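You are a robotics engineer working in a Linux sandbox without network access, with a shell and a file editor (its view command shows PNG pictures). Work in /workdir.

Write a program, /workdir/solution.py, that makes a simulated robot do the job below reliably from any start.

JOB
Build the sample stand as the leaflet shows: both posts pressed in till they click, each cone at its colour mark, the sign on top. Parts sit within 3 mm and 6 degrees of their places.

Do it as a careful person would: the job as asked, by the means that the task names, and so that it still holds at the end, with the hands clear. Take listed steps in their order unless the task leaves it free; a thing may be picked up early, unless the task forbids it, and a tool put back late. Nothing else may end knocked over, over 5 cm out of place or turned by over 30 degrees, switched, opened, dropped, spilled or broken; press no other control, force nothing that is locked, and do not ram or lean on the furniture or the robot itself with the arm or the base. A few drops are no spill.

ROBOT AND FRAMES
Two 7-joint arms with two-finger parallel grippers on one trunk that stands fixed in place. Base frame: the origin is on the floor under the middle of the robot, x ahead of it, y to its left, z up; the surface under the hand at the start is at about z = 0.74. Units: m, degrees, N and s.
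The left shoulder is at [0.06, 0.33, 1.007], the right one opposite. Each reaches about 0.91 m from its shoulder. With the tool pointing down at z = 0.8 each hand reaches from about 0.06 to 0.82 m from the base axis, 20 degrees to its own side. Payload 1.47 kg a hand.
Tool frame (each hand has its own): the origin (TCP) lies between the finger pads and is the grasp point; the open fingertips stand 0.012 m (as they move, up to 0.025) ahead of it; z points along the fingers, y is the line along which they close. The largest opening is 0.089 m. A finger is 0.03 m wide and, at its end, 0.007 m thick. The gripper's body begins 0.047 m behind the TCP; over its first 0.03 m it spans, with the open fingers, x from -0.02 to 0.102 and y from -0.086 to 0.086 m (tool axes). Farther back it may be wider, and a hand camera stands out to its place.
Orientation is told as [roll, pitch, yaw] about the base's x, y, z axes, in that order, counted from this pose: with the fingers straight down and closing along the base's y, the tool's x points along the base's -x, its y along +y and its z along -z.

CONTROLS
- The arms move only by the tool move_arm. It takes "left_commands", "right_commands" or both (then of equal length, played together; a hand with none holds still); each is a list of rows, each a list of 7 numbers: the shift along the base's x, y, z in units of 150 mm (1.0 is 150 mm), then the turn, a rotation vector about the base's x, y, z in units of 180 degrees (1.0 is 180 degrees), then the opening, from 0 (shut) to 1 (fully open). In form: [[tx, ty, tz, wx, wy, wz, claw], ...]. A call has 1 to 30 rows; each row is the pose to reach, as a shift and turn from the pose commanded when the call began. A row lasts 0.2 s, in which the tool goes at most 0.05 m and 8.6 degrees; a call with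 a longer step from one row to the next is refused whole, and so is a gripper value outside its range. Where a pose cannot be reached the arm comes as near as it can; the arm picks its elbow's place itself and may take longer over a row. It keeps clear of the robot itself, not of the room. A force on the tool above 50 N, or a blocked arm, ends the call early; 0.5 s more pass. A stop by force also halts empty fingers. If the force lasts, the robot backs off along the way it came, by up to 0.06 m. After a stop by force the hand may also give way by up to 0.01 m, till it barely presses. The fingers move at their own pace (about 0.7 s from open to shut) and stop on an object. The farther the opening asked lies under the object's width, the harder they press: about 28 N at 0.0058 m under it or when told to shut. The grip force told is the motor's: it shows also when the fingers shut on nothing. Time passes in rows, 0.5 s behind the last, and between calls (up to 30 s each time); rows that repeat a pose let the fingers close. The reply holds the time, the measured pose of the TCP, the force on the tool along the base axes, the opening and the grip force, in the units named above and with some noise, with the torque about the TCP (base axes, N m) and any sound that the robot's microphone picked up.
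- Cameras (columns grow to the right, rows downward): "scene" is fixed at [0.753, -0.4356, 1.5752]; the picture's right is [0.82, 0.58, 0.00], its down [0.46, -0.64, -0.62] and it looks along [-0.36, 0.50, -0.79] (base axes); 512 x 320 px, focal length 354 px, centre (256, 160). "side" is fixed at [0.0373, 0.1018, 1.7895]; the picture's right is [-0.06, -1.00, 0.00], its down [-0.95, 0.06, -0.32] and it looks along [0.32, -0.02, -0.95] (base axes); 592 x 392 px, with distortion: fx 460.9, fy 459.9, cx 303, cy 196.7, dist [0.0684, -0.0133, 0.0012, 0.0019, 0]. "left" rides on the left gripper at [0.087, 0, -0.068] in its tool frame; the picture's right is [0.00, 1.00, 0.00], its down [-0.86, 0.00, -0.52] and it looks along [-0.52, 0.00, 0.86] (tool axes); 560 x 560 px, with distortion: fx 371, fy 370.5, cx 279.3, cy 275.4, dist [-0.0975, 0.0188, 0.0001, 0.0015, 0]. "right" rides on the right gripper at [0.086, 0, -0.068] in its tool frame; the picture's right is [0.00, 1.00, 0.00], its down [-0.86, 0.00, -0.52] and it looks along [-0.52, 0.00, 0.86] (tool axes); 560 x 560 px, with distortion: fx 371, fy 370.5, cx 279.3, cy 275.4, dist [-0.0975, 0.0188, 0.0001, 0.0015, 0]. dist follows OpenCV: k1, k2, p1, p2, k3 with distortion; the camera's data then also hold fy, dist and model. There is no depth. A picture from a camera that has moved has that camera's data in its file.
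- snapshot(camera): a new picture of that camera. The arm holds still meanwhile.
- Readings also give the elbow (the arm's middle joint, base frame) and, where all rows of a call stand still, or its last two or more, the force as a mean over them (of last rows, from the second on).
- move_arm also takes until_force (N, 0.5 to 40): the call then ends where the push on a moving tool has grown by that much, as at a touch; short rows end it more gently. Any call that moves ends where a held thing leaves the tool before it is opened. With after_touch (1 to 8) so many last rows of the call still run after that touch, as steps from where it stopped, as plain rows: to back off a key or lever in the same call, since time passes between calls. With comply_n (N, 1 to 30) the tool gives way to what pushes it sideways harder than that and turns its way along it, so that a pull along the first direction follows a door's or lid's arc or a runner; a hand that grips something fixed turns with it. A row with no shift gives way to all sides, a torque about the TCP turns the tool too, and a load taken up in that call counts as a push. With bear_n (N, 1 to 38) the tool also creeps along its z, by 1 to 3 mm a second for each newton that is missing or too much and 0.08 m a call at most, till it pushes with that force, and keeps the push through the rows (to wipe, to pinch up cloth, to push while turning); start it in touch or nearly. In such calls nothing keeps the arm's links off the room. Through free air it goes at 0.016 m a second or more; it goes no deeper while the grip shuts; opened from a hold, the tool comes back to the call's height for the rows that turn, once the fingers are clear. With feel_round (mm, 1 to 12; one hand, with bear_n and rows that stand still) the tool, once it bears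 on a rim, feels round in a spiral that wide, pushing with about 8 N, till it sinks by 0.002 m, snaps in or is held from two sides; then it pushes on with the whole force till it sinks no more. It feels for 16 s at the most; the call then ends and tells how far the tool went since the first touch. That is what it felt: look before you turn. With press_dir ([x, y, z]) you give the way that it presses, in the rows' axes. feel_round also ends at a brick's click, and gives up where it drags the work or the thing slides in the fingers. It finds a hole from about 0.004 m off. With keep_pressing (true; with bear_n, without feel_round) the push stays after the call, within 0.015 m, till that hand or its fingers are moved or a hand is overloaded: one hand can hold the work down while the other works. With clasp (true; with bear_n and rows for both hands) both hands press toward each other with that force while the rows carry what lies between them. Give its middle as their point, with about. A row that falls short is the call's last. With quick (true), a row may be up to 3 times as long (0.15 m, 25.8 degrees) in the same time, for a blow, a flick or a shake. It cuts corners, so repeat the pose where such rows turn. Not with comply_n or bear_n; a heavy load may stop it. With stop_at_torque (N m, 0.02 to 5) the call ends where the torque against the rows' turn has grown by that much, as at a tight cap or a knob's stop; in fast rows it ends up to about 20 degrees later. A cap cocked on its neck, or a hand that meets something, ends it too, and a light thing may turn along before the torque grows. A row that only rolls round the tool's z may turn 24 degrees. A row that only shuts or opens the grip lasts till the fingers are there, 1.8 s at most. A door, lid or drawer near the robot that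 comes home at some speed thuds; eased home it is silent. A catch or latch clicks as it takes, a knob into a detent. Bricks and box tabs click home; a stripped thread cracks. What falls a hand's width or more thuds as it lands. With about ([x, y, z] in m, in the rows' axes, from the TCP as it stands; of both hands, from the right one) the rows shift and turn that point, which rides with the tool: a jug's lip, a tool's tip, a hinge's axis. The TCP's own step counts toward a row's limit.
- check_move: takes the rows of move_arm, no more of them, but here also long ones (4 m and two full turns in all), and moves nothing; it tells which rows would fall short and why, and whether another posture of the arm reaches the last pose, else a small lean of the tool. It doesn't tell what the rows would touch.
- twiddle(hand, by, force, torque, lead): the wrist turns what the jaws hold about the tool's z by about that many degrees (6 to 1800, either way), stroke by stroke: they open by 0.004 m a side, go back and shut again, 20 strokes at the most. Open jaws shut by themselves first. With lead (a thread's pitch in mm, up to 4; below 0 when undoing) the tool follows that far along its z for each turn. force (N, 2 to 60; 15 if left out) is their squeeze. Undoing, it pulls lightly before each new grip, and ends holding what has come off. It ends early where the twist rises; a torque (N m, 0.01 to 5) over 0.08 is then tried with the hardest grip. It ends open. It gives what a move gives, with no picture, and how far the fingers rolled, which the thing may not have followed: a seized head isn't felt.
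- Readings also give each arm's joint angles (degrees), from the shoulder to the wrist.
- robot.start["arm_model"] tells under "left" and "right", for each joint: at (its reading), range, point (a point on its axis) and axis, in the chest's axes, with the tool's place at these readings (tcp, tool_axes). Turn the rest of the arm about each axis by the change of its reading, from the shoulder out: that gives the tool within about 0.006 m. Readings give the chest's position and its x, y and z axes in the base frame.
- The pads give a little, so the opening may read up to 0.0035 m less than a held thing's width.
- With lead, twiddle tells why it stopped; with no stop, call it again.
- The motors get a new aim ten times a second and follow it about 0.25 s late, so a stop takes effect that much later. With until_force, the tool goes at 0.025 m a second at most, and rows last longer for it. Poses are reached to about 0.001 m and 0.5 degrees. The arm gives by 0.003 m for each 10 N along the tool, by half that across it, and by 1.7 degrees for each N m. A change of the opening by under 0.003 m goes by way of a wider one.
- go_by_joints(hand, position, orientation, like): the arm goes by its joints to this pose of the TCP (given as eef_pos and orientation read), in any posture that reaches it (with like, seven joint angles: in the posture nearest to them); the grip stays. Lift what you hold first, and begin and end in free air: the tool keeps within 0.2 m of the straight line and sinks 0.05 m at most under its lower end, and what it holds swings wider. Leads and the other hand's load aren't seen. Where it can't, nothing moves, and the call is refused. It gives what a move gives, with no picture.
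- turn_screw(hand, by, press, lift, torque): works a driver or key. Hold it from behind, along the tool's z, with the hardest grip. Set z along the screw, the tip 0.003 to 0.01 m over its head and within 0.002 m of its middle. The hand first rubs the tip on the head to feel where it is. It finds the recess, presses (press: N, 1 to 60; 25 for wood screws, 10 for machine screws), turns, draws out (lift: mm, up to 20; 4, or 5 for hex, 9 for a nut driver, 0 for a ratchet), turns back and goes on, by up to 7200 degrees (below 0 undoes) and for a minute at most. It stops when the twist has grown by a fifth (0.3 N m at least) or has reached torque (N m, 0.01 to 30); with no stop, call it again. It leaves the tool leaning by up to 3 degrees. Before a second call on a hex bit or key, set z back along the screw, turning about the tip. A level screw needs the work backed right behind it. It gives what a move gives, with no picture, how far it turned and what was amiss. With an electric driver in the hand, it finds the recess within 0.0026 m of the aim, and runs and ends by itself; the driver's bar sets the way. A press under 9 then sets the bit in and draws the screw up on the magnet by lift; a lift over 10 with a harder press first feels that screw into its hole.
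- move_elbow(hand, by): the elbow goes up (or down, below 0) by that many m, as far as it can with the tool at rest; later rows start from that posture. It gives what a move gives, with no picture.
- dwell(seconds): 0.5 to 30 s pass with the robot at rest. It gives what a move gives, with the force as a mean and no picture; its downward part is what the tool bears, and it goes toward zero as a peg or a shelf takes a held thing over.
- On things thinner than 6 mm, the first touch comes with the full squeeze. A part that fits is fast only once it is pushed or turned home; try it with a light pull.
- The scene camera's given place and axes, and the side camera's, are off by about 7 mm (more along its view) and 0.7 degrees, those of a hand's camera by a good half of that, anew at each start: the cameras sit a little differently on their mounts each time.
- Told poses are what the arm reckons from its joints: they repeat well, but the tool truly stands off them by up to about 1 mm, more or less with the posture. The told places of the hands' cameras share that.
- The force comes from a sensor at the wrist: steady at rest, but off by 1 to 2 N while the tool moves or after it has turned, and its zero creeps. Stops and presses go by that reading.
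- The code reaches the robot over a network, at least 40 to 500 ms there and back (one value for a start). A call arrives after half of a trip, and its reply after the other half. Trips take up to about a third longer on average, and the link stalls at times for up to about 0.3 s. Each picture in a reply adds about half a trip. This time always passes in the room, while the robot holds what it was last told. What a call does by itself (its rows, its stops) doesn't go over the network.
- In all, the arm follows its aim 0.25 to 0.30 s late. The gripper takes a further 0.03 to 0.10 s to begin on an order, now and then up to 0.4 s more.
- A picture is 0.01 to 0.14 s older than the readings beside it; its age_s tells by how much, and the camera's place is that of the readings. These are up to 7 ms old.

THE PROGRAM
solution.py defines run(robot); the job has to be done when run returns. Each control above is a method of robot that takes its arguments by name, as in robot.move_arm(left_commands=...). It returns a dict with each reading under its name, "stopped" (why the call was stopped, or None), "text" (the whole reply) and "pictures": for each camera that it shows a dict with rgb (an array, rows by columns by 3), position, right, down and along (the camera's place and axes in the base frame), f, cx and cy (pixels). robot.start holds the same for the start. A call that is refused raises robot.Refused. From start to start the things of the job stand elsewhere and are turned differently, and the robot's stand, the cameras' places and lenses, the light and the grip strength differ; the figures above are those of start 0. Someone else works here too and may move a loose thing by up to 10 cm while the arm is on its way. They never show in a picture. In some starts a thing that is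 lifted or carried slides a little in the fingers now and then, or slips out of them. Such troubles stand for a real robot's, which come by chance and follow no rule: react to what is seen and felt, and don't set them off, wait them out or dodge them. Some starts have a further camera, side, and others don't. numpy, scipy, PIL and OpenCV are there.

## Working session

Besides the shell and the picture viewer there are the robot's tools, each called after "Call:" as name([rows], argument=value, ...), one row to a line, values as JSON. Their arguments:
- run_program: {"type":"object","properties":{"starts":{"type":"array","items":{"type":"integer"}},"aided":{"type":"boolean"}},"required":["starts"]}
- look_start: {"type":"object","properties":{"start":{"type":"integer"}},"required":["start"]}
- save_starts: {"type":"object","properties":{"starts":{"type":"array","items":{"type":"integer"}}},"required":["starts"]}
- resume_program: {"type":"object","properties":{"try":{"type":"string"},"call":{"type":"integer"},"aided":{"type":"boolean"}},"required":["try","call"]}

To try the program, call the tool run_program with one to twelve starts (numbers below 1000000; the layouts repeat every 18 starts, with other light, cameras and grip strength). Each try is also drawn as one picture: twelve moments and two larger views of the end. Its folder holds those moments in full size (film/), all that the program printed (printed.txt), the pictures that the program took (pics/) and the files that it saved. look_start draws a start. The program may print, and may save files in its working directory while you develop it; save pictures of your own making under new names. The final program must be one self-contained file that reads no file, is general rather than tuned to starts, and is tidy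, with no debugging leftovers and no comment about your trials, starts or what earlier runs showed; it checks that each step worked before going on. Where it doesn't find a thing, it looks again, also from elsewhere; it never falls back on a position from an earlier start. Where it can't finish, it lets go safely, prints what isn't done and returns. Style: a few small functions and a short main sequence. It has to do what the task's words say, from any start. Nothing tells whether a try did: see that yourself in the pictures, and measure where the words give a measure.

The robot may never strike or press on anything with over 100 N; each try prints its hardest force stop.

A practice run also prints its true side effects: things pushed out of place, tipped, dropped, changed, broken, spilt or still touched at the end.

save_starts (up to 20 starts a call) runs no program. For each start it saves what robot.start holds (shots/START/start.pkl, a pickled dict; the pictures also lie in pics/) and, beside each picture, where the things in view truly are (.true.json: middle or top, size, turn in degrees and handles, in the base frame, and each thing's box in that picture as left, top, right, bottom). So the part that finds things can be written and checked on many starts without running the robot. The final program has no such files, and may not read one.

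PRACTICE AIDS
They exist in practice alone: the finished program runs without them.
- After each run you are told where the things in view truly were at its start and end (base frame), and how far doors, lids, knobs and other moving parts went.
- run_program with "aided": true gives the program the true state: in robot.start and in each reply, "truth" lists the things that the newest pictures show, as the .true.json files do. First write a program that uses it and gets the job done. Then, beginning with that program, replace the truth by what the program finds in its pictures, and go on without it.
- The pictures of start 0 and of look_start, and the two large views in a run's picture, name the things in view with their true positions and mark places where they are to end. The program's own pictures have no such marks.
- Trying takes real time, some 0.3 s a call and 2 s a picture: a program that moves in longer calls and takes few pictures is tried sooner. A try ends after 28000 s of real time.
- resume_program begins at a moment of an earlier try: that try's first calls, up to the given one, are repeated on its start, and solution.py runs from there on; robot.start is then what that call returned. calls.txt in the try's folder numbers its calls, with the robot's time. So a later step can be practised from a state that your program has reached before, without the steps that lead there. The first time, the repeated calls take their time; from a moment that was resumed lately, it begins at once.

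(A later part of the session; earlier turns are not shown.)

View /workdir/v/scene0.png

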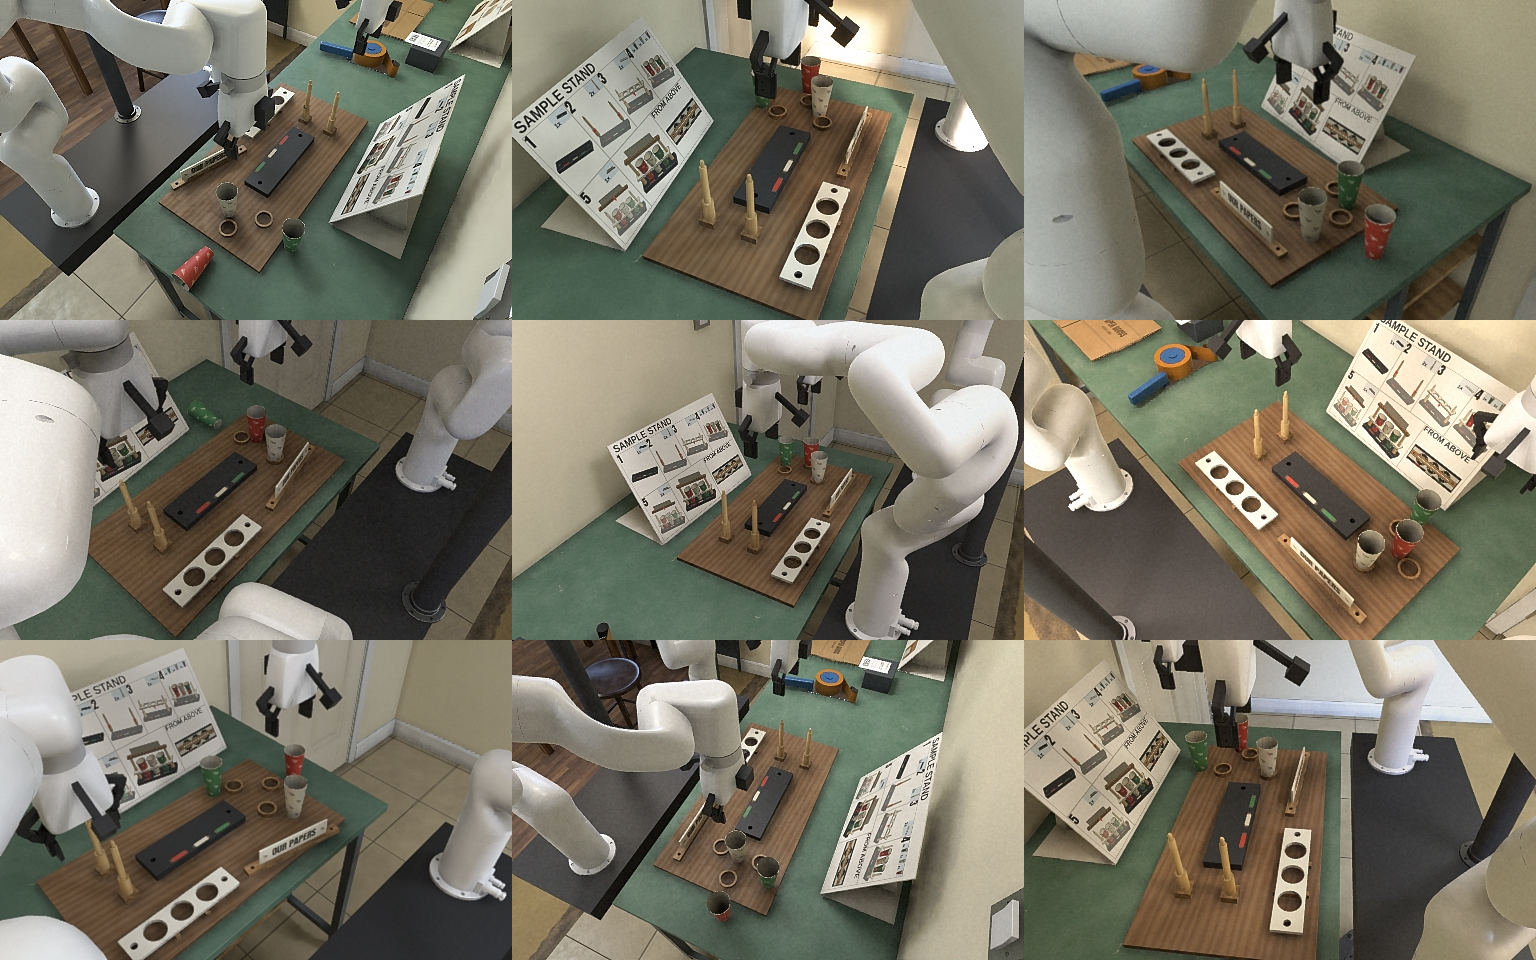

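View /workdir/v/scene1.png

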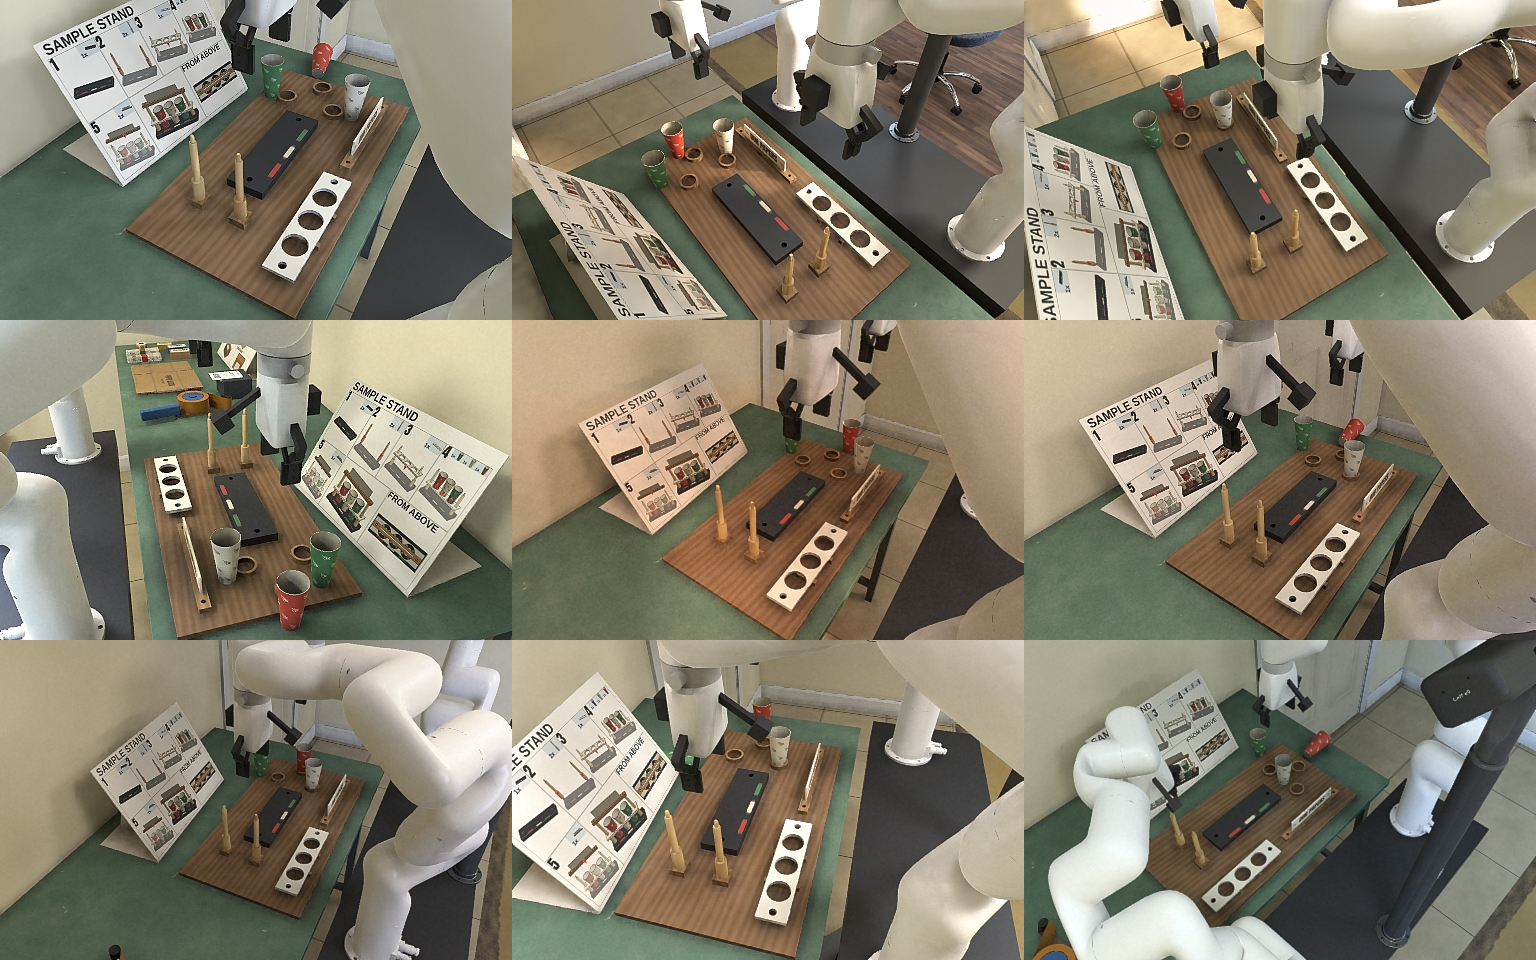

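```bash
cd /workdir; cat > lib0.py <<'E'
import numpy as np, cv2, pickle, json
from scipy.spatial.transform import Rotation as Rot
R0=np.diag([-1.,1,-1])
def ori(r=0,p=0,y=0): return Rot.from_euler('xyz',[r,p,y],degrees=True).as_matrix()@R0
class Bot:
    def __init__(s,robot):
        s.r=robot; s.last=robot.start; s.grip={h:min(1,robot.start[h+'_opening']/0.0888) for h in('left','right')}; s.n=0
    def pose(s,h): return np.array(s.last[h+'_eef_pos']),ori(*s.last[h+'_orientation'])
    def go(s,h,p=None,R=None,g=None,step=0.04,hold=0,**kw):
        p0,Ra=s.pose(h)
        p=p0 if p is None else np.array(p,float); R=Ra if R is None else R
        if g is not None: s.grip[h]=g
        d=p-p0; w=Rot.from_matrix(R@Ra.T).as_rotvec()
        n=int(max(1,np.ceil(np.linalg.norm(d)/step),np.ceil(np.degrees(np.linalg.norm(w))/8)))
        if n+hold>30:
            s.go(h,p0+d/2,Rot.from_rotvec(w/2).as_matrix()@Ra,step=step,**kw); return s.go(h,p,R,step=step,hold=hold,**kw)
        rows=[[*(d*min(i,n)/n/0.15),*(w*min(i,n)/n/np.pi),s.grip[h]] for i in range(1,n+1+hold)]
        s.last=s.r.move_arm(**{h+'_commands':[[float(x) for x in r] for r in rows]},**kw)
        return s.last
    def snap(s,c,name):
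        r=s.r.snapshot(camera=c); s.last=r
        pickle.dump(dict(r),open(name+'.pkl','wb')); cv2.imwrite(name+'.png',r['pictures'][c]['rgb'][...,::-1]); return r['pictures'][c]
E
cat lib0.py > solution.py; cat >> solution.py <<'E'
def run(robot):
    b=Bot(robot)
    r=b.go('right',[0.40,-0.25,1.1])
    print(r['text']); print(r.keys(), r['pictures'].keys())
    r=b.go('left',[0.53,0.17,1.08],ori(0,-25,0)); print(r['text'])
    b.snap('left','leaf1')
    r=b.go('left',[0.58,0.05,1.03],ori(0,-25,0)); b.snap('left','leaf2')
    r=b.go('left',[0.58,0.24,1.03],ori(0,-25,0)); b.snap('left','leaf3')
    r=b.go('left',[0.55,0.24,0.98],ori(0,-20,0)); b.snap('left','leaf4')
    r=b.go('left',[0.55,0.05,0.98],ori(0,-20,0)); b.snap('left','leaf5')
    r=b.go('left',[0.42,0.07,0.95],ori(0,0,0)); b.snap('left','base')
    r=b.go('left',[0.31,0.26,0.93],ori(0,0,0)); b.snap('left','post')
    r=b.go('left',[0.26,0.21,0.90],ori(0,0,0)); b.snap('left','plate')
    r=b.go('left',[0.30,0.35,1.1],ori(0,0,0));
    r=b.go('right',[0.24,-0.08,1.0],ori(0,0,0));
    r=b.go('right',[0.24,-0.08,0.9],ori(0,0,0)); b.snap('right','sign')
    r=b.go('right',[0.33,-0.08,0.92],ori(0,15,0)); b.snap('right','sign2')
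    r=b.go('right',[0.38,-0.16,0.95],ori(0,0,0)); b.snap('right','cones')
    print(r['text'])
E
```

```text
(no output)
```

Call:
run_program(starts=[4], aided=true)

```text
start 4: the program crashed; ended at 3 s after 3 calls; force stops 0; side effects: none; picture: runs/002_start4/film.png
truly, at the start (base frame, m): white hole plate middle [0.29, 0.21, 0.768], turned -90.0 degrees; red sample cone middle [0.445, -0.195, 0.802], turned -90.0 degrees; cream sample cone middle [0.385, -0.12, 0.802], turned -90.0 degrees; green sample cone middle [0.522, -0.162, 0.802], turned 94.0 degrees; header sign middle [0.29, -0.08, 0.778], turned -90.0 degrees; wooden post middle [0.405, 0.26, 0.835], turned -90.0 degrees; wooden post middle [0.495, 0.26, 0.835], turned -90.0 degrees; slate stand base middle [0.435, 0.07, 0.762], turned -90.0 degrees; sample kit board middle [0.405, 0.07, 0.754], turned -90.0 degrees; stand leaflet middle [0.717, 0.137, 0.873], turned -95.0 degrees
truly, at the end (base frame, m): white hole plate middle [0.29, 0.21, 0.768], turned -90.0 degrees; red sample cone middle [0.445, -0.195, 0.802], turned -90.0 degrees; cream sample cone middle [0.385, -0.12, 0.802], turned -90.0 degrees; green sample cone middle [0.522, -0.162, 0.802], turned 94.0 degrees; header sign middle [0.29, -0.08, 0.778], turned -90.0 degrees; wooden post middle [0.405, 0.26, 0.835], turned -90.0 degrees; wooden post middle [0.495, 0.26, 0.835], turned -90.0 degrees; stand leaflet middle [0.717, 0.137, 0.873], turned -95.0 degrees; slate stand base middle [0.435, 0.07, 0.762], turned -90.0 degrees; sample kit board middle [0.405, 0.07, 0.754], turned -90.0 degrees
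t_opening: 0.0888
left_finger_force: 0.1
left_joint angles: [34.5, -29.2, -16.2, 124.4, -7.9, 83.9, -158.7]
left_elbow: [-0.013, 0.3981, 1.2869]
right_eef_pos: [0.3997, -0.2499, 1.1002]
right_orientation: [0.2, -0.2, 0.1]
right_wrist_force: [-0.2, 0.3, -0.6]
right_ft_torque: [-0.04, -0.02, 0.0]
right_opening: 0.0888
right_finger_force: 0.1
right_joint angles: [72.1, -36.9, -40.5, 117.9, -22.9, 91.4, -143.0]
right_elbow: [0.0478, -0.4781, 1.2651]
right joints allow a turn about the tool's z of: [350.0, -80.0]
chest position: [0.0, 0.0001, 1.007]
chest axes: [[1.0, 0.0, 0.0], [0.0, 1.0, -0.0001], [0.0, 0.0001, 1.0]]
dict_keys(['stopped', 'text', 'clock', 'left_eef_pos', 'left_orientation', 'left_wrist_force', 'left_ft_torque', 'left_opening', 'left_finger_force', 'left_joint angles', 'left_elbow', 'right_eef_pos', 'right_orientation', 'right_wrist_force', 'right_ft_torque', 'right_opening', 'right_finger_force', 'right_joint angles', 'right_elbow', "right joints allow a turn about the tool's z of", 'chest position', 'chest axes', 'truth', 'pictures']) dict_keys([])
clock: 3.1
left_eef_pos: [0.5301, 0.1692, 1.0807]
left_orientation: [0.1, -25.0, -0.2]
left_wrist_force: [-0.1, -0.8, 0.3]
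left_ft_torque: [0.09, -0.03, 0.03]
left_opening: 0.0888
left_finger_force: 0.0
left_joint angles: [35.2, -14.4, -11.6, 121.2, -16.3, 50.8, -149.0]
left_elbow: [0.0468, 0.3521, 1.304]
right_eef_pos: [0.3999, -0.2499, 1.1]
right_orientation: [0.0, 0.0, 0.0]
right_wrist_force: [0.0, -0.1, -0.4]
right_ft_torque: [0.0, -0.01, 0.01]
right_opening: 0.0888
right_finger_force: 0.2
right_joint angles: [72.2, -36.7, -40.6, 117.7, -22.9, 91.5, -143.1]
right_elbow: [0.049, -0.477, 1.2659]
left joints allow a turn about the tool's z of: [30.0, -360.0]
chest position: [0.0, 0.0, 1.007]
chest axes: [[1.0, 0.0001, 0.0], [-0.0001, 1.0, 0.0], [0.0, 0.0, 1.0]]
Traceback (most recent call last):
  File "solution.py", line 29, in run
    r=b.go('left',[0.58,0.05,1.03],ori(0,-25,0)); b.snap('left','leaf2')
  File "solution.py", line 10, in go
    p0,Ra=s.pose(h)
          ~~~~~~^^^
  File "solution.py", line 8, in pose
    def pose(s,h): return np.array(s.last[h+'_eef_pos']),ori(*s.last[h+'_orientation'])
                                   ~~~~~~^^^^^^^^^^^^^^
KeyError: 'left_eef_pos'
```

Call:
run_program(starts=[4], aided=true)

```text
start 4: the program ran to its end; ended at 24 s after 25 calls; force stops 0; side effects: none; picture: runs/003_start4/film.png
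truly, at the start (base frame, m): white hole plate middle [0.29, 0.21, 0.768], turned -90.0 degrees; red sample cone middle [0.445, -0.195, 0.802], turned -90.0 degrees; cream sample cone middle [0.385, -0.12, 0.802], turned -90.0 degrees; green sample cone middle [0.522, -0.162, 0.802], turned 94.0 degrees; header sign middle [0.29, -0.08, 0.778], turned -90.0 degrees; wooden post middle [0.405, 0.26, 0.835], turned -90.0 degrees; wooden post middle [0.495, 0.26, 0.835], turned -90.0 degrees; slate stand base middle [0.435, 0.07, 0.762], turned -90.0 degrees; sample kit board middle [0.405, 0.07, 0.754], turned -90.0 degrees; stand leaflet middle [0.717, 0.137, 0.873], turned -95.0 degrees
truly, at the end (base frame, m): white hole plate middle [0.29, 0.21, 0.768], turned -90.0 degrees; red sample cone middle [0.445, -0.195, 0.802], turned -90.0 degrees; cream sample cone middle [0.385, -0.12, 0.802], turned -90.0 degrees; green sample cone middle [0.522, -0.162, 0.802], turned 94.0 degrees; header sign middle [0.29, -0.08, 0.778], turned -90.0 degrees; wooden post middle [0.405, 0.26, 0.835], turned -90.0 degrees; wooden post middle [0.495, 0.26, 0.835], turned -90.0 degrees; slate stand base middle [0.435, 0.07, 0.762], turned -90.0 degrees; sample kit board middle [0.405, 0.07, 0.754], turned -90.0 degrees
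]
right_eef_pos: [0.3992, -0.2499, 1.1]
right_orientation: [0.2, -0.2, 0.1]
right_wrist_force: [-0.2, 0.0, -0.4]
right_ft_torque: [0.01, -0.02, 0.01]
right_opening: 0.0888
right_finger_force: 0.1
right_joint angles: [72.1, -37.0, -40.5, 118.0, -23.0, 91.4, -143.0]
right_elbow: [0.0478, -0.4781, 1.2651]
right joints allow a turn about the tool's z of: [350.0, -80.0]
chest position: [0.0, 0.0001, 1.007]
chest axes: [[1.0, 0.0, 0.0], [0.0, 1.0, -0.0001], [0.0, 0.0001, 1.0]]
dict_keys(['stopped', 'text', 'clock', 'left_eef_pos', 'left_orientation', 'left_wrist_force', 'left_ft_torque', 'left_opening', 'left_finger_force', 'left_joint angles', 'left_elbow', 'right_eef_pos', 'right_orientation', 'right_wrist_force', 'right_ft_torque', 'right_opening', 'right_finger_force', 'right_joint angles', 'right_elbow', "right joints allow a turn about the tool's z of", 'chest position', 'chest axes', 'truth', 'pictures']) dict_keys([])
clock: 3.1
left_eef_pos: [0.5307, 0.1698, 1.0802]
left_orientation: [0.2, -24.6, 0.1]
left_wrist_force: [0.7, -0.4, 0.3]
left_ft_torque: [0.05, 0.09, 0.02]
left_opening: 0.0888
left_finger_force: 0.0
left_joint angles: [35.2, -14.0, -11.7, 120.7, -16.1, 51.3, -148.8]
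left_elbow: [0.0488, 0.3511, 1.304]
right_eef_pos: [0.3995, -0.2498, 1.0998]
right_orientation: [0.0, 0.0, 0.0]
right_wrist_force: [0.1, 0.4, -0.5]
right_ft_torque: [-0.05, 0.02, 0.01]
right_opening: 0.0888
right_finger_force: 0.2
right_joint angles: [72.1, -36.7, -40.6, 117.8, -22.9, 91.5, -143.0]
right_elbow: [0.049, -0.477, 1.2659]
left joints allow a turn about the tool's z of: [30.0, -360.0]
chest position: [0.0, 0.0, 1.007]
chest axes: [[1.0, 0.0, -0.0001], [0.0, 1.0, 0.0], [0.0001, 0.0, 1.0]]
clock: 24.2
left_eef_pos: [0.3002, 0.3501, 1.0997]
left_orientation: [-0.1, 0.2, -0.1]
left_wrist_force: [-0.5, 0.2, 0.3]
left_ft_torque: [-0.01, -0.06, 0.0]
left_opening: 0.0888
left_finger_force: 0.1
left_joint angles: [34.6, -51.0, -21.6, 131.3, -16.6, 97.5, -161.7]
left_elbow: [-0.0909, 0.4582, 1.2288]
right_eef_pos: [0.3789, -0.1599, 0.9496]
right_orientation: [-0.2, 0.2, -0.2]
right_wrist_force: [-0.4, 0.0, -0.2]
right_ft_torque: [-0.01, -0.05, 0.01]
right_opening: 0.0888
right_finger_force: 0.1
right_joint angles: [72.7, -26.1, -40.5, 138.9, -18.7, 63.2, -135.8]
right_elbow: [0.065, -0.4289, 1.288]
right joints allow a turn about the tool's z of: [330.0, -80.0]
chest position: [-0.0001, 0.0, 1.007]
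chest axes: [[1.0, 0.0, 0.0001], [0.0, 1.0, -0.0001], [-0.0001, 0.0001, 1.0]]
```

```bash
cd /workdir; python3 -c "
import cv2,numpy as np
d='runs/003_start4/'
L=lambda n:cv2.imread(d+n+'.png')[::-1,::-1]
cv2.imwrite('v/a.png',cv2.resize(np.hstack([L('leaf3'),L('leaf2')]),None,fx=1.6,fy=1.6,interpolation=cv2.INTER_CUBIC))
cv2.imwrite('v/b.png',cv2.resize(np.hstack([L('leaf4'),L('leaf5')]),None,fx=1.6,fy=1.6,interpolation=cv2.INTER_CUBIC))
cv2.imwrite('v/c.png',np.vstack([np.hstack([L('base'),L('post'),L('plate')]),np.hstack([L('sign'),L('sign2'),L('cones')])]))
"
```

```text
(no output)
```

View /workdir/v/a.png

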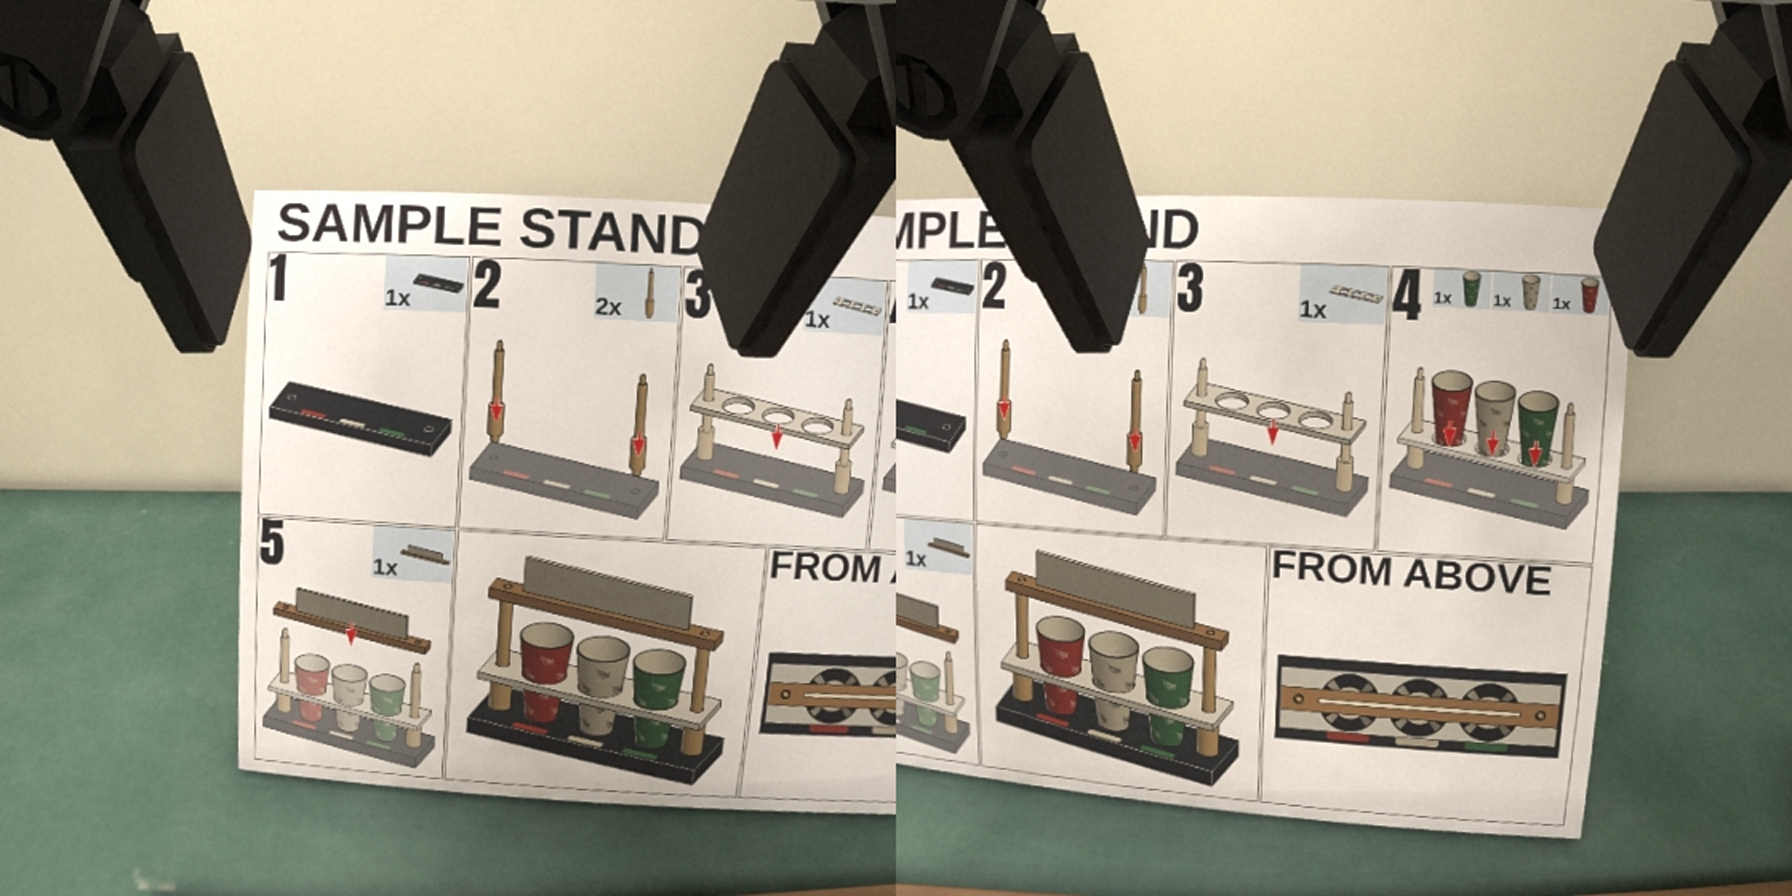

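View /workdir/v/c.png

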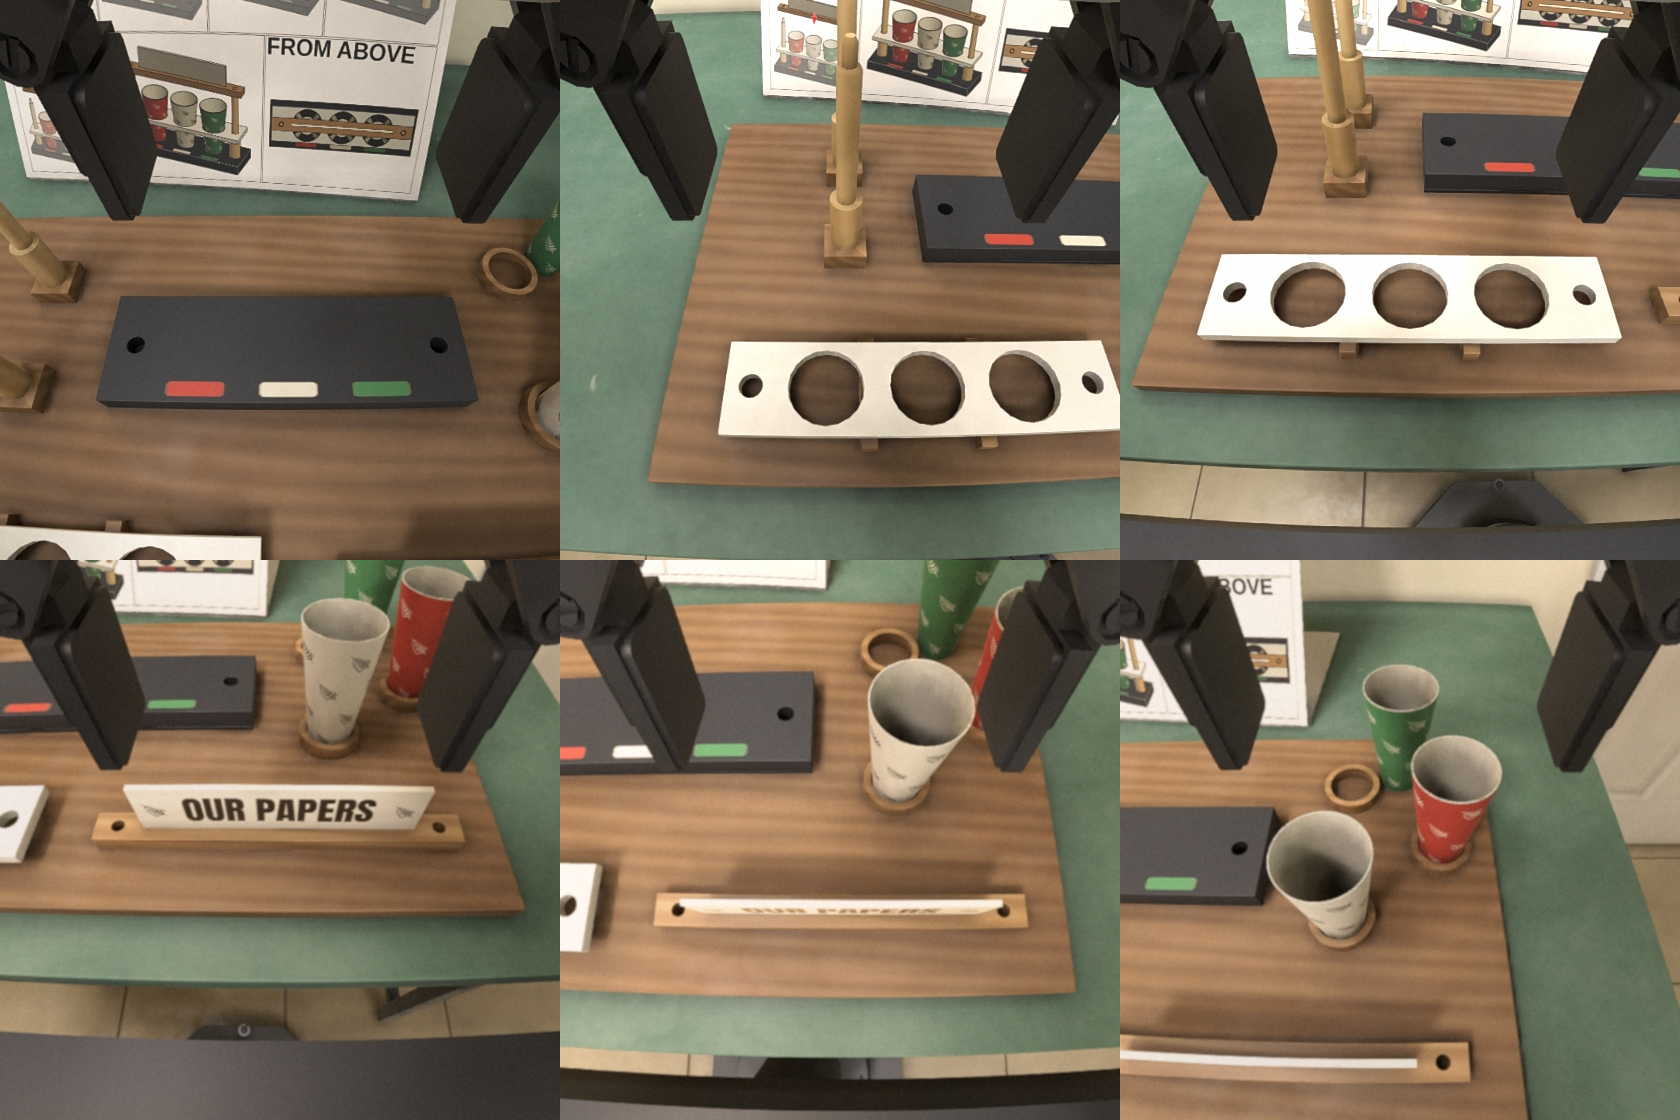

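View /workdir/runs/003_start4/film.png

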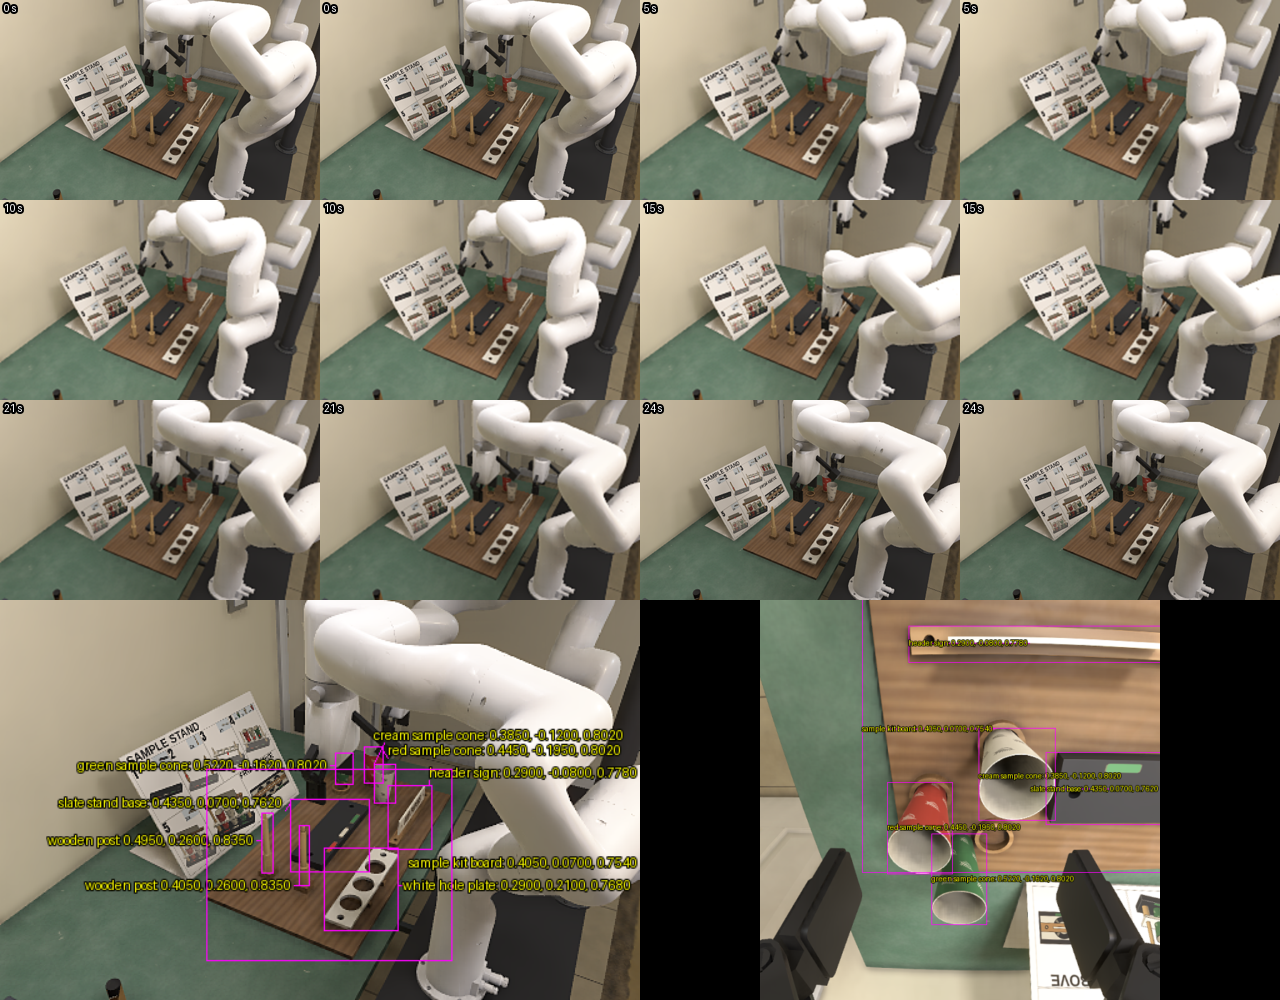

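```bash
cd /workdir; cat > tl.py <<'E'
import numpy as np, cv2, pickle, json
from scipy.spatial.transform import Rotation as Rot
from scipy.optimize import least_squares
def load(path):
    r=pickle.load(open(path,'rb')); return list(r['pictures'].values())[0], r
def KD(p): return np.array([[p['f'],0,p['cx']],[0,p.get('fy',p['f']),p['cy']],[0,0,1.]]), np.array(p.get('dist',np.zeros(5)),float)
def RT(p,c=np.zeros(6)):
    R=np.array([p['right'],p['down'],p['along']]).T; U,_,V=np.linalg.svd(R); R=U@V
    return R@Rot.from_rotvec(c[3:]).as_matrix(), np.array(p['position'])+R@c[:3]
def proj(p,X,c=np.zeros(6)):
    R,t=RT(p,c); K,D=KD(p); Y=(np.atleast_2d(X)-t)@R
    return cv2.projectPoints(Y,np.zeros(3),np.zeros(3),K,D)[0][:,0]
def ortho(p,z,x0,x1,y0,y1,res=0.0002,c=np.zeros(6)):
    xs=np.arange(x1,x0,-res); ys=np.arange(y1,y0,-res); X,Y=np.meshgrid(xs,ys,indexing='ij')
    uv=proj(p,np.c_[X.ravel(),Y.ravel(),np.full(X.size,z)],c).reshape(*X.shape,2).astype(np.float32)
    return cv2.remap(p['rgb'][...,::-1].copy(),uv[...,0],uv[...,1],cv2.INTER_CUBIC)
E
python3 -c "
from tl import *
d='runs/003_start4/'
p,r=load(d+'base.pkl'); print(r.keys(), r['text']); print({k:v for k,v in p.items() if k!='rgb'})
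a=ortho(p,0.772,0.385,0.485,-0.07,0.21)
p,r=load(d+'plate.pkl'); b=ortho(p,0.772,0.25,0.33,0.07,0.35)
p,r=load(d+'sign.pkl'); c=ortho(p,0.764,0.26,0.32,-0.22,0.06)
w=min(a.shape[1],b.shape[1],c.shape[1])
cv2.imwrite('v/a.png',np.vstack([a[:,:w],b[:,:w],c[:,:w]]))
"
```

```text
dict_keys(['stopped', 'text', 'taken', 'truth', 'pictures', 'readings']) taken
{'position': array([0.3326, 0.0697, 1.0184]), 'right': array([0.0039, 1.    , 0.0027]), 'down': array([ 0.8552, -0.0048,  0.5184]), 'along': array([ 5.184e-01,  3.000e-04, -8.552e-01]), 'f': 371.0, 'cx': 279.3, 'cy': 275.4, 'fy': 370.5, 'dist': array([-0.0975,  0.0188,  0.0001,  0.0015,  0.    ]), 'model': 'radial', 'age_s': 0.026}
```

View /workdir/v/a.png

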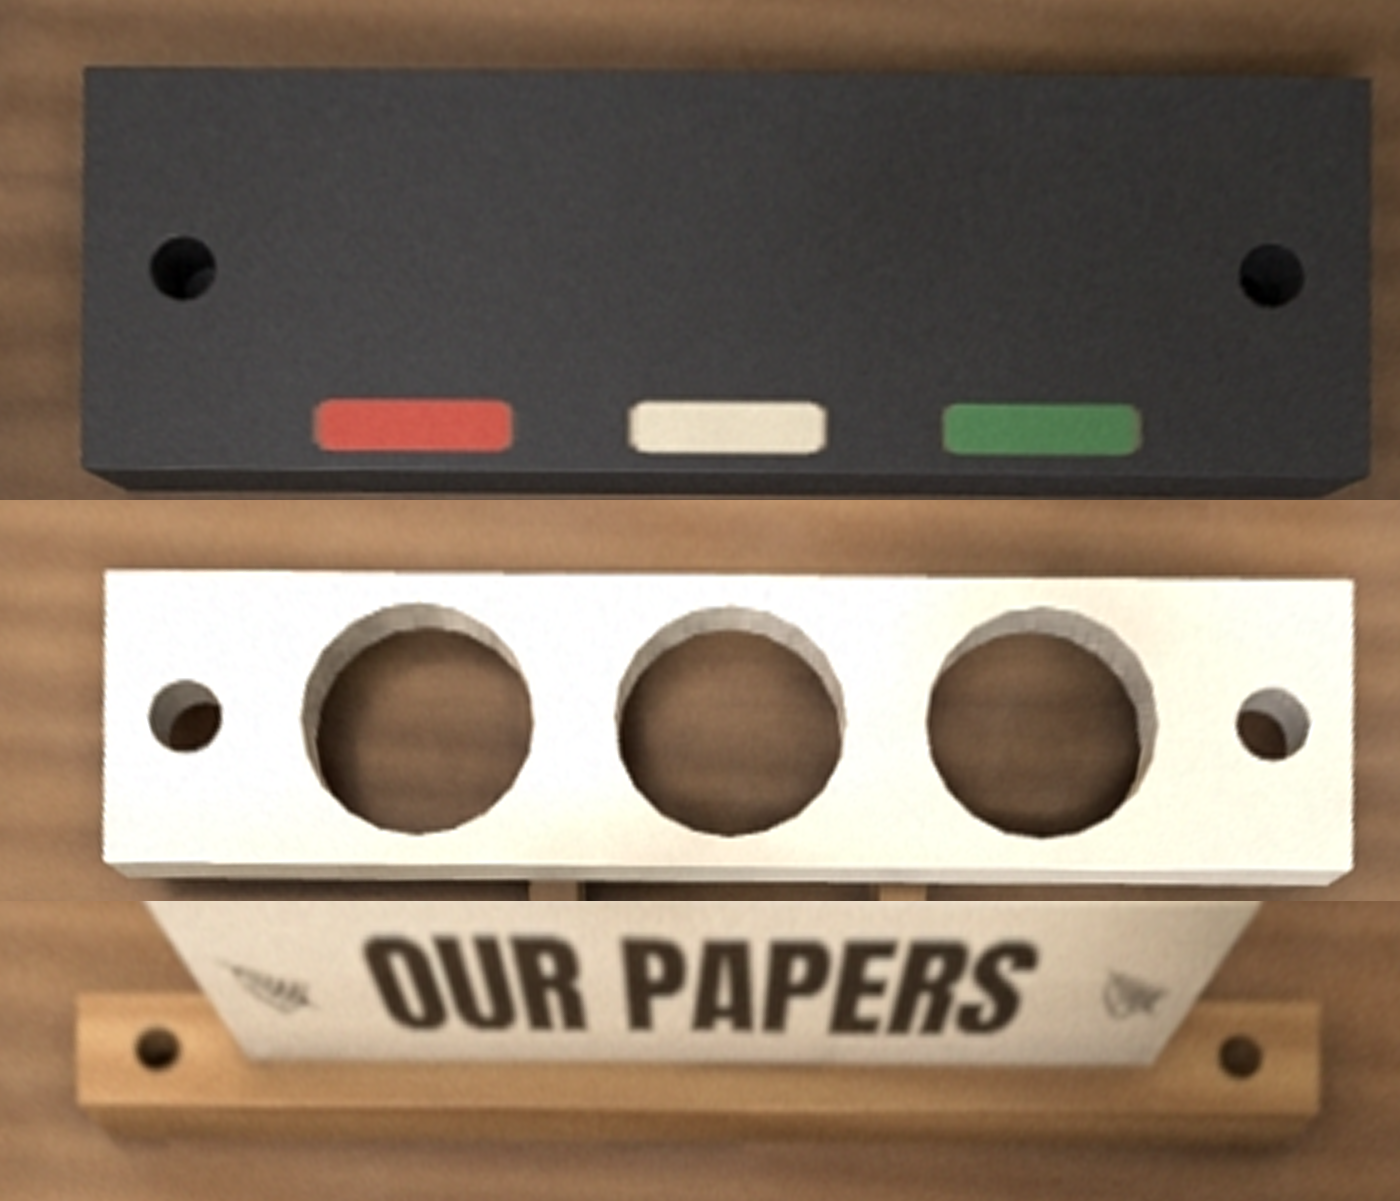

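```bash
cd /workdir; cat lib0.py > solution.py; cat >> solution.py <<'E'
def run(robot):
    b=Bot(robot)
    r=b.go('right',[0.40,-0.25,1.1])
    r=b.go('left',[0.33,0.26,1.0],ori(0,0,0))
    r=b.go('left',[0.32,0.26,0.90],ori(0,-20,0),hold=2); b.snap('left','postA')
    r=b.go('left',[0.35,0.26,0.97],ori(0,0,0),hold=2); b.snap('left','postB')
    r=b.go('left',[0.405,0.26,0.97],ori(0,0,0),g=0.5,hold=2); b.snap('left','postC')
    r=b.go('left',[0.405,0.26,0.88],ori(0,0,0),hold=2); b.snap('left','postD')
    r=b.go('left',g=0,hold=5); b.snap('left','postE'); print(r['text'])
    r=b.go('left',[0.405,0.26,0.93],step=0.01,hold=2); b.snap('left','postF'); print(r['text'])
    r=b.go('left',[0.405,0.26,1.0],hold=2); b.snap('left','postG'); print(r['text'])
    r=b.go('left',[0.45,0.15,1.02],hold=2);
    r=b.go('right',[0.40,-0.12,1.0],ori(0,0,0))
    r=b.go('right',[0.45,-0.08,1.0],ori(0,0,90))
    r=b.go('right',[0.45,0.0,0.93],ori(0,-45,90),hold=2); print(r['text']); b.snap('right','heldA')
    r=b.go('right',[0.45,0.05,0.92],ori(0,-50,90),hold=2); print(r['text']); b.snap('right','heldB')
    r=b.go('right',[0.45,-0.08,1.05],ori(0,0,90),hold=2); b.snap('right','x1')
    r=b.go('right',[0.40,-0.2,1.05],ori(0,0,0),hold=2)
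    r=b.go('right',[0.26,-0.2,0.95],ori(0,0,0),hold=2)
    r=b.go('right',[0.23,-0.12,0.85],ori(0,-25,0),hold=2); b.snap('right','coneA')
    r=b.go('right',[0.26,-0.2,1.0],ori(0,0,0),hold=2)
    r=b.go('left',[0.435,0.178,1.0],hold=2); b.snap('left','ins0')
    r=b.go('left',[0.435,0.178,0.91],hold=2); b.snap('left','ins1')
    r=b.go('left',[0.435,0.178,0.87],step=0.003,until_force=5); print(r['text']); b.snap('left','ins2')
    r=b.go('left',[0.435,0.178,0.87],step=0.003,until_force=15); print(r['text']);
    r=b.go('left',[0.435,0.178,0.865],step=0.003,until_force=30); print(r['text']); b.snap('left','ins3')
    r=b.go('left',g=0.5,hold=4)
    r=b.go('left',[0.435,0.178,1.0],hold=2); b.snap('left','ins4')
E
```

```text
(no output)
```

Call:
run_program(starts=[4], aided=true)

```text
start 4: the program ran to its end; ended at 53 s after 42 calls; force stops 0; side effects: none; picture: runs/004_start4/film.png
truly, at the start (base frame, m): white hole plate middle [0.29, 0.21, 0.768], turned -90.0 degrees; red sample cone middle [0.445, -0.195, 0.802], turned -90.0 degrees; cream sample cone middle [0.385, -0.12, 0.802], turned -90.0 degrees; green sample cone middle [0.522, -0.162, 0.802], turned 94.0 degrees; header sign middle [0.29, -0.08, 0.778], turned -90.0 degrees; wooden post middle [0.405, 0.26, 0.835], turned -90.0 degrees; wooden post middle [0.495, 0.26, 0.835], turned -90.0 degrees; slate stand base middle [0.435, 0.07, 0.762], turned -90.0 degrees; sample kit board middle [0.405, 0.07, 0.754], turned -90.0 degrees; stand leaflet middle [0.717, 0.137, 0.873], turned -95.0 degrees
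truly, at the end (base frame, m): white hole plate middle [0.29, 0.21, 0.768], turned -90.0 degrees; red sample cone middle [0.445, -0.195, 0.802], turned -90.0 degrees; cream sample cone middle [0.385, -0.12, 0.802], turned -90.0 degrees; green sample cone middle [0.522, -0.162, 0.802], turned 94.0 degrees; header sign middle [0.29, -0.08, 0.778], turned -90.0 degrees; wooden post middle [0.435, 0.178, 0.84], turned -90.0 degrees; wooden post middle [0.495, 0.26, 0.835], turned -90.0 degrees; slate stand base middle [0.435, 0.07, 0.762], turned -90.0 degrees; sample kit board middle [0.405, 0.07, 0.754], turned -90.0 degrees; stand leaflet middle [0.717, 0.137, 0.873], turned -95.0 degrees
ing: 0.0129
left_finger_force: 27.8
left_joint angles: [39.3, -6.1, -17.2, 138.2, -2.3, 47.4, -156.6]
left_elbow: [0.0841, 0.3299, 1.3042]
right_eef_pos: [0.2602, -0.2001, 1.0002]
right_orientation: [-0.2, -0.3, 0.0]
right_wrist_force: [-0.1, 0.2, -0.5]
right_ft_torque: [-0.03, -0.02, 0.01]
right_opening: 0.0888
right_finger_force: 0.1
right_joint angles: [123.9, -92.0, -40.2, 143.7, -47.6, 118.9, -82.1]
right_elbow: [0.2519, -0.555, 1.037]
left joints allow a turn about the tool's z of: [20.0, -330.0]
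chest position: [0.0, 0.0, 1.007]
chest axes: [[1.0, 0.0, 0.0001], [0.0, 1.0, 0.0], [-0.0001, 0.0, 1.0]]
heard: snap
stopped in row 12 (left hand): the force on the tool changed by as much as was asked; the commanded pose now lies on the row's line, as far along as the tool got
clock: 46.1
left_eef_pos: [0.4352, 0.1786, 0.8836]
left_orientation: [-0.1, -0.1, -0.3]
left_wrist_force: [-0.6, 0.7, 1.0]
left_ft_torque: [0.02, -0.01, 0.01]
left_opening: 0.0129
left_finger_force: 27.9
left_joint angles: [39.2, -6.0, -17.1, 138.1, -2.3, 47.5, -156.6]
left_elbow: [0.085, 0.33, 1.3041]
right_eef_pos: [0.2602, -0.2002, 1.0002]
right_orientation: [-0.2, -0.3, 0.0]
right_wrist_force: [0.2, -0.2, -0.1]
right_ft_torque: [0.03, 0.04, 0.01]
right_opening: 0.0888
right_finger_force: 0.0
right_joint angles: [123.9, -92.0, -40.2, 143.7, -47.6, 118.9, -82.1]
right_elbow: [0.2519, -0.555, 1.037]
left joints allow a turn about the tool's z of: [20.0, -330.0]
chest position: [0.0, 0.0, 1.007]
chest axes: [[1.0, 0.0, 0.0], [0.0, 1.0, 0.0], [0.0, 0.0, 1.0]]
stopped in row 4 (left hand): the force on the tool changed by as much as was asked; the commanded pose now lies on the row's line, as far along as the tool got
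clock: 48.1
left_eef_pos: [0.4378, 0.1783, 0.8751]
left_orientation: [-0.1, -0.5, -0.3]
left_wrist_force: [-3.1, 5.1, 18.8]
left_ft_torque: [0.26, 0.21, -0.02]
left_opening: 0.0129
left_finger_force: 28.1
left_joint angles: [39.1, -4.8, -17.1, 138.6, -2.1, 45.5, -156.8]
left_elbow: [0.0901, 0.3259, 1.3029]
right_eef_pos: [0.26, -0.2002, 1.0003]
right_orientation: [-0.2, -0.3, 0.0]
right_wrist_force: [-0.5, -0.2, -0.3]
right_ft_torque: [0.03, -0.06, 0.0]
right_opening: 0.0888
right_finger_force: 0.0
right_joint angles: [123.9, -92.0, -40.2, 143.7, -47.6, 118.9, -82.1]
right_elbow: [0.2519, -0.555, 1.037]
left joints allow a turn about the tool's z of: [20.0, -330.0]
chest position: [-0.0003, 0.0, 1.007]
chest axes: [[1.0, 0.0, 0.0004], [0.0, 1.0, 0.0], [-0.0004, 0.0, 1.0]]
```

```bash
cd /workdir; grep -E "^(heard|stopped|clock|left_eef|left_wrist|left_open|left_finger)" runs/004_start4/printed.txt; cat > mont.py <<'E'
import cv2,numpy as np,sys
d=sys.argv[1]; names=sys.argv[2:]
ims=[]
for n in names:
    im=cv2.imread(d+'/'+n+'.png')
    if im.shape[0]==im.shape[1]: im=im[::-1,::-1].copy()
    c=np.zeros((560,560,3),np.uint8); s=560/max(im.shape[:2]); im=cv2.resize(im,None,fx=s,fy=s); c[:im.shape[0],:im.shape[1]]=im
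    cv2.putText(c,n,(5,550),0,0.6,(0,255,255),1); ims.append(c)
while len(ims)%3: ims.append(ims[0]*0)
cv2.imwrite('v/a.png',np.vstack([np.hstack(ims[i:i+3]) for i in range(0,len(ims),3)]))
E
python3 mont.py runs/004_start4 postA postB postD postE postG heldA heldB coneA ins1
```

```text
clock: 12.6
left_eef_pos: [0.4048, 0.26, 0.8793]
left_wrist_force: [0.0, 0.3, 0.2]
left_opening: 0.0129
left_finger_force: 27.8
clock: 15.1
left_eef_pos: [0.4045, 0.2599, 0.9302]
left_wrist_force: [0.0, 0.2, -0.1]
left_opening: 0.0129
left_finger_force: 28.0
clock: 16.8
left_eef_pos: [0.4053, 0.26, 1.0001]
left_wrist_force: [-0.1, 0.2, -0.1]
left_opening: 0.0129
left_finger_force: 27.8
clock: 26.1
left_eef_pos: [0.4501, 0.1497, 1.0204]
left_wrist_force: [-0.2, 0.4, 0.0]
left_opening: 0.0129
left_finger_force: 28.0
clock: 27.2
left_eef_pos: [0.4502, 0.1498, 1.0204]
left_wrist_force: [-0.2, 0.1, -0.1]
left_opening: 0.0129
left_finger_force: 27.6
clock: 44.5
left_eef_pos: [0.4351, 0.1787, 0.8837]
left_wrist_force: [0.2, 0.3, 1.1]
left_opening: 0.0129
left_finger_force: 27.8
heard: snap
stopped in row 12 (left hand): the force on the tool changed by as much as was asked; the commanded pose now lies on the row's line, as far along as the tool got
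clock: 46.1
left_eef_pos: [0.4352, 0.1786, 0.8836]
left_wrist_force: [-0.6, 0.7, 1.0]
left_opening: 0.0129
left_finger_force: 27.9
stopped in row 4 (left hand): the force on the tool changed by as much as was asked; the commanded pose now lies on the row's line, as far along as the tool got
clock: 48.1
left_eef_pos: [0.4378, 0.1783, 0.8751]
left_wrist_force: [-3.1, 5.1, 18.8]
left_opening: 0.0129
left_finger_force: 28.1
```

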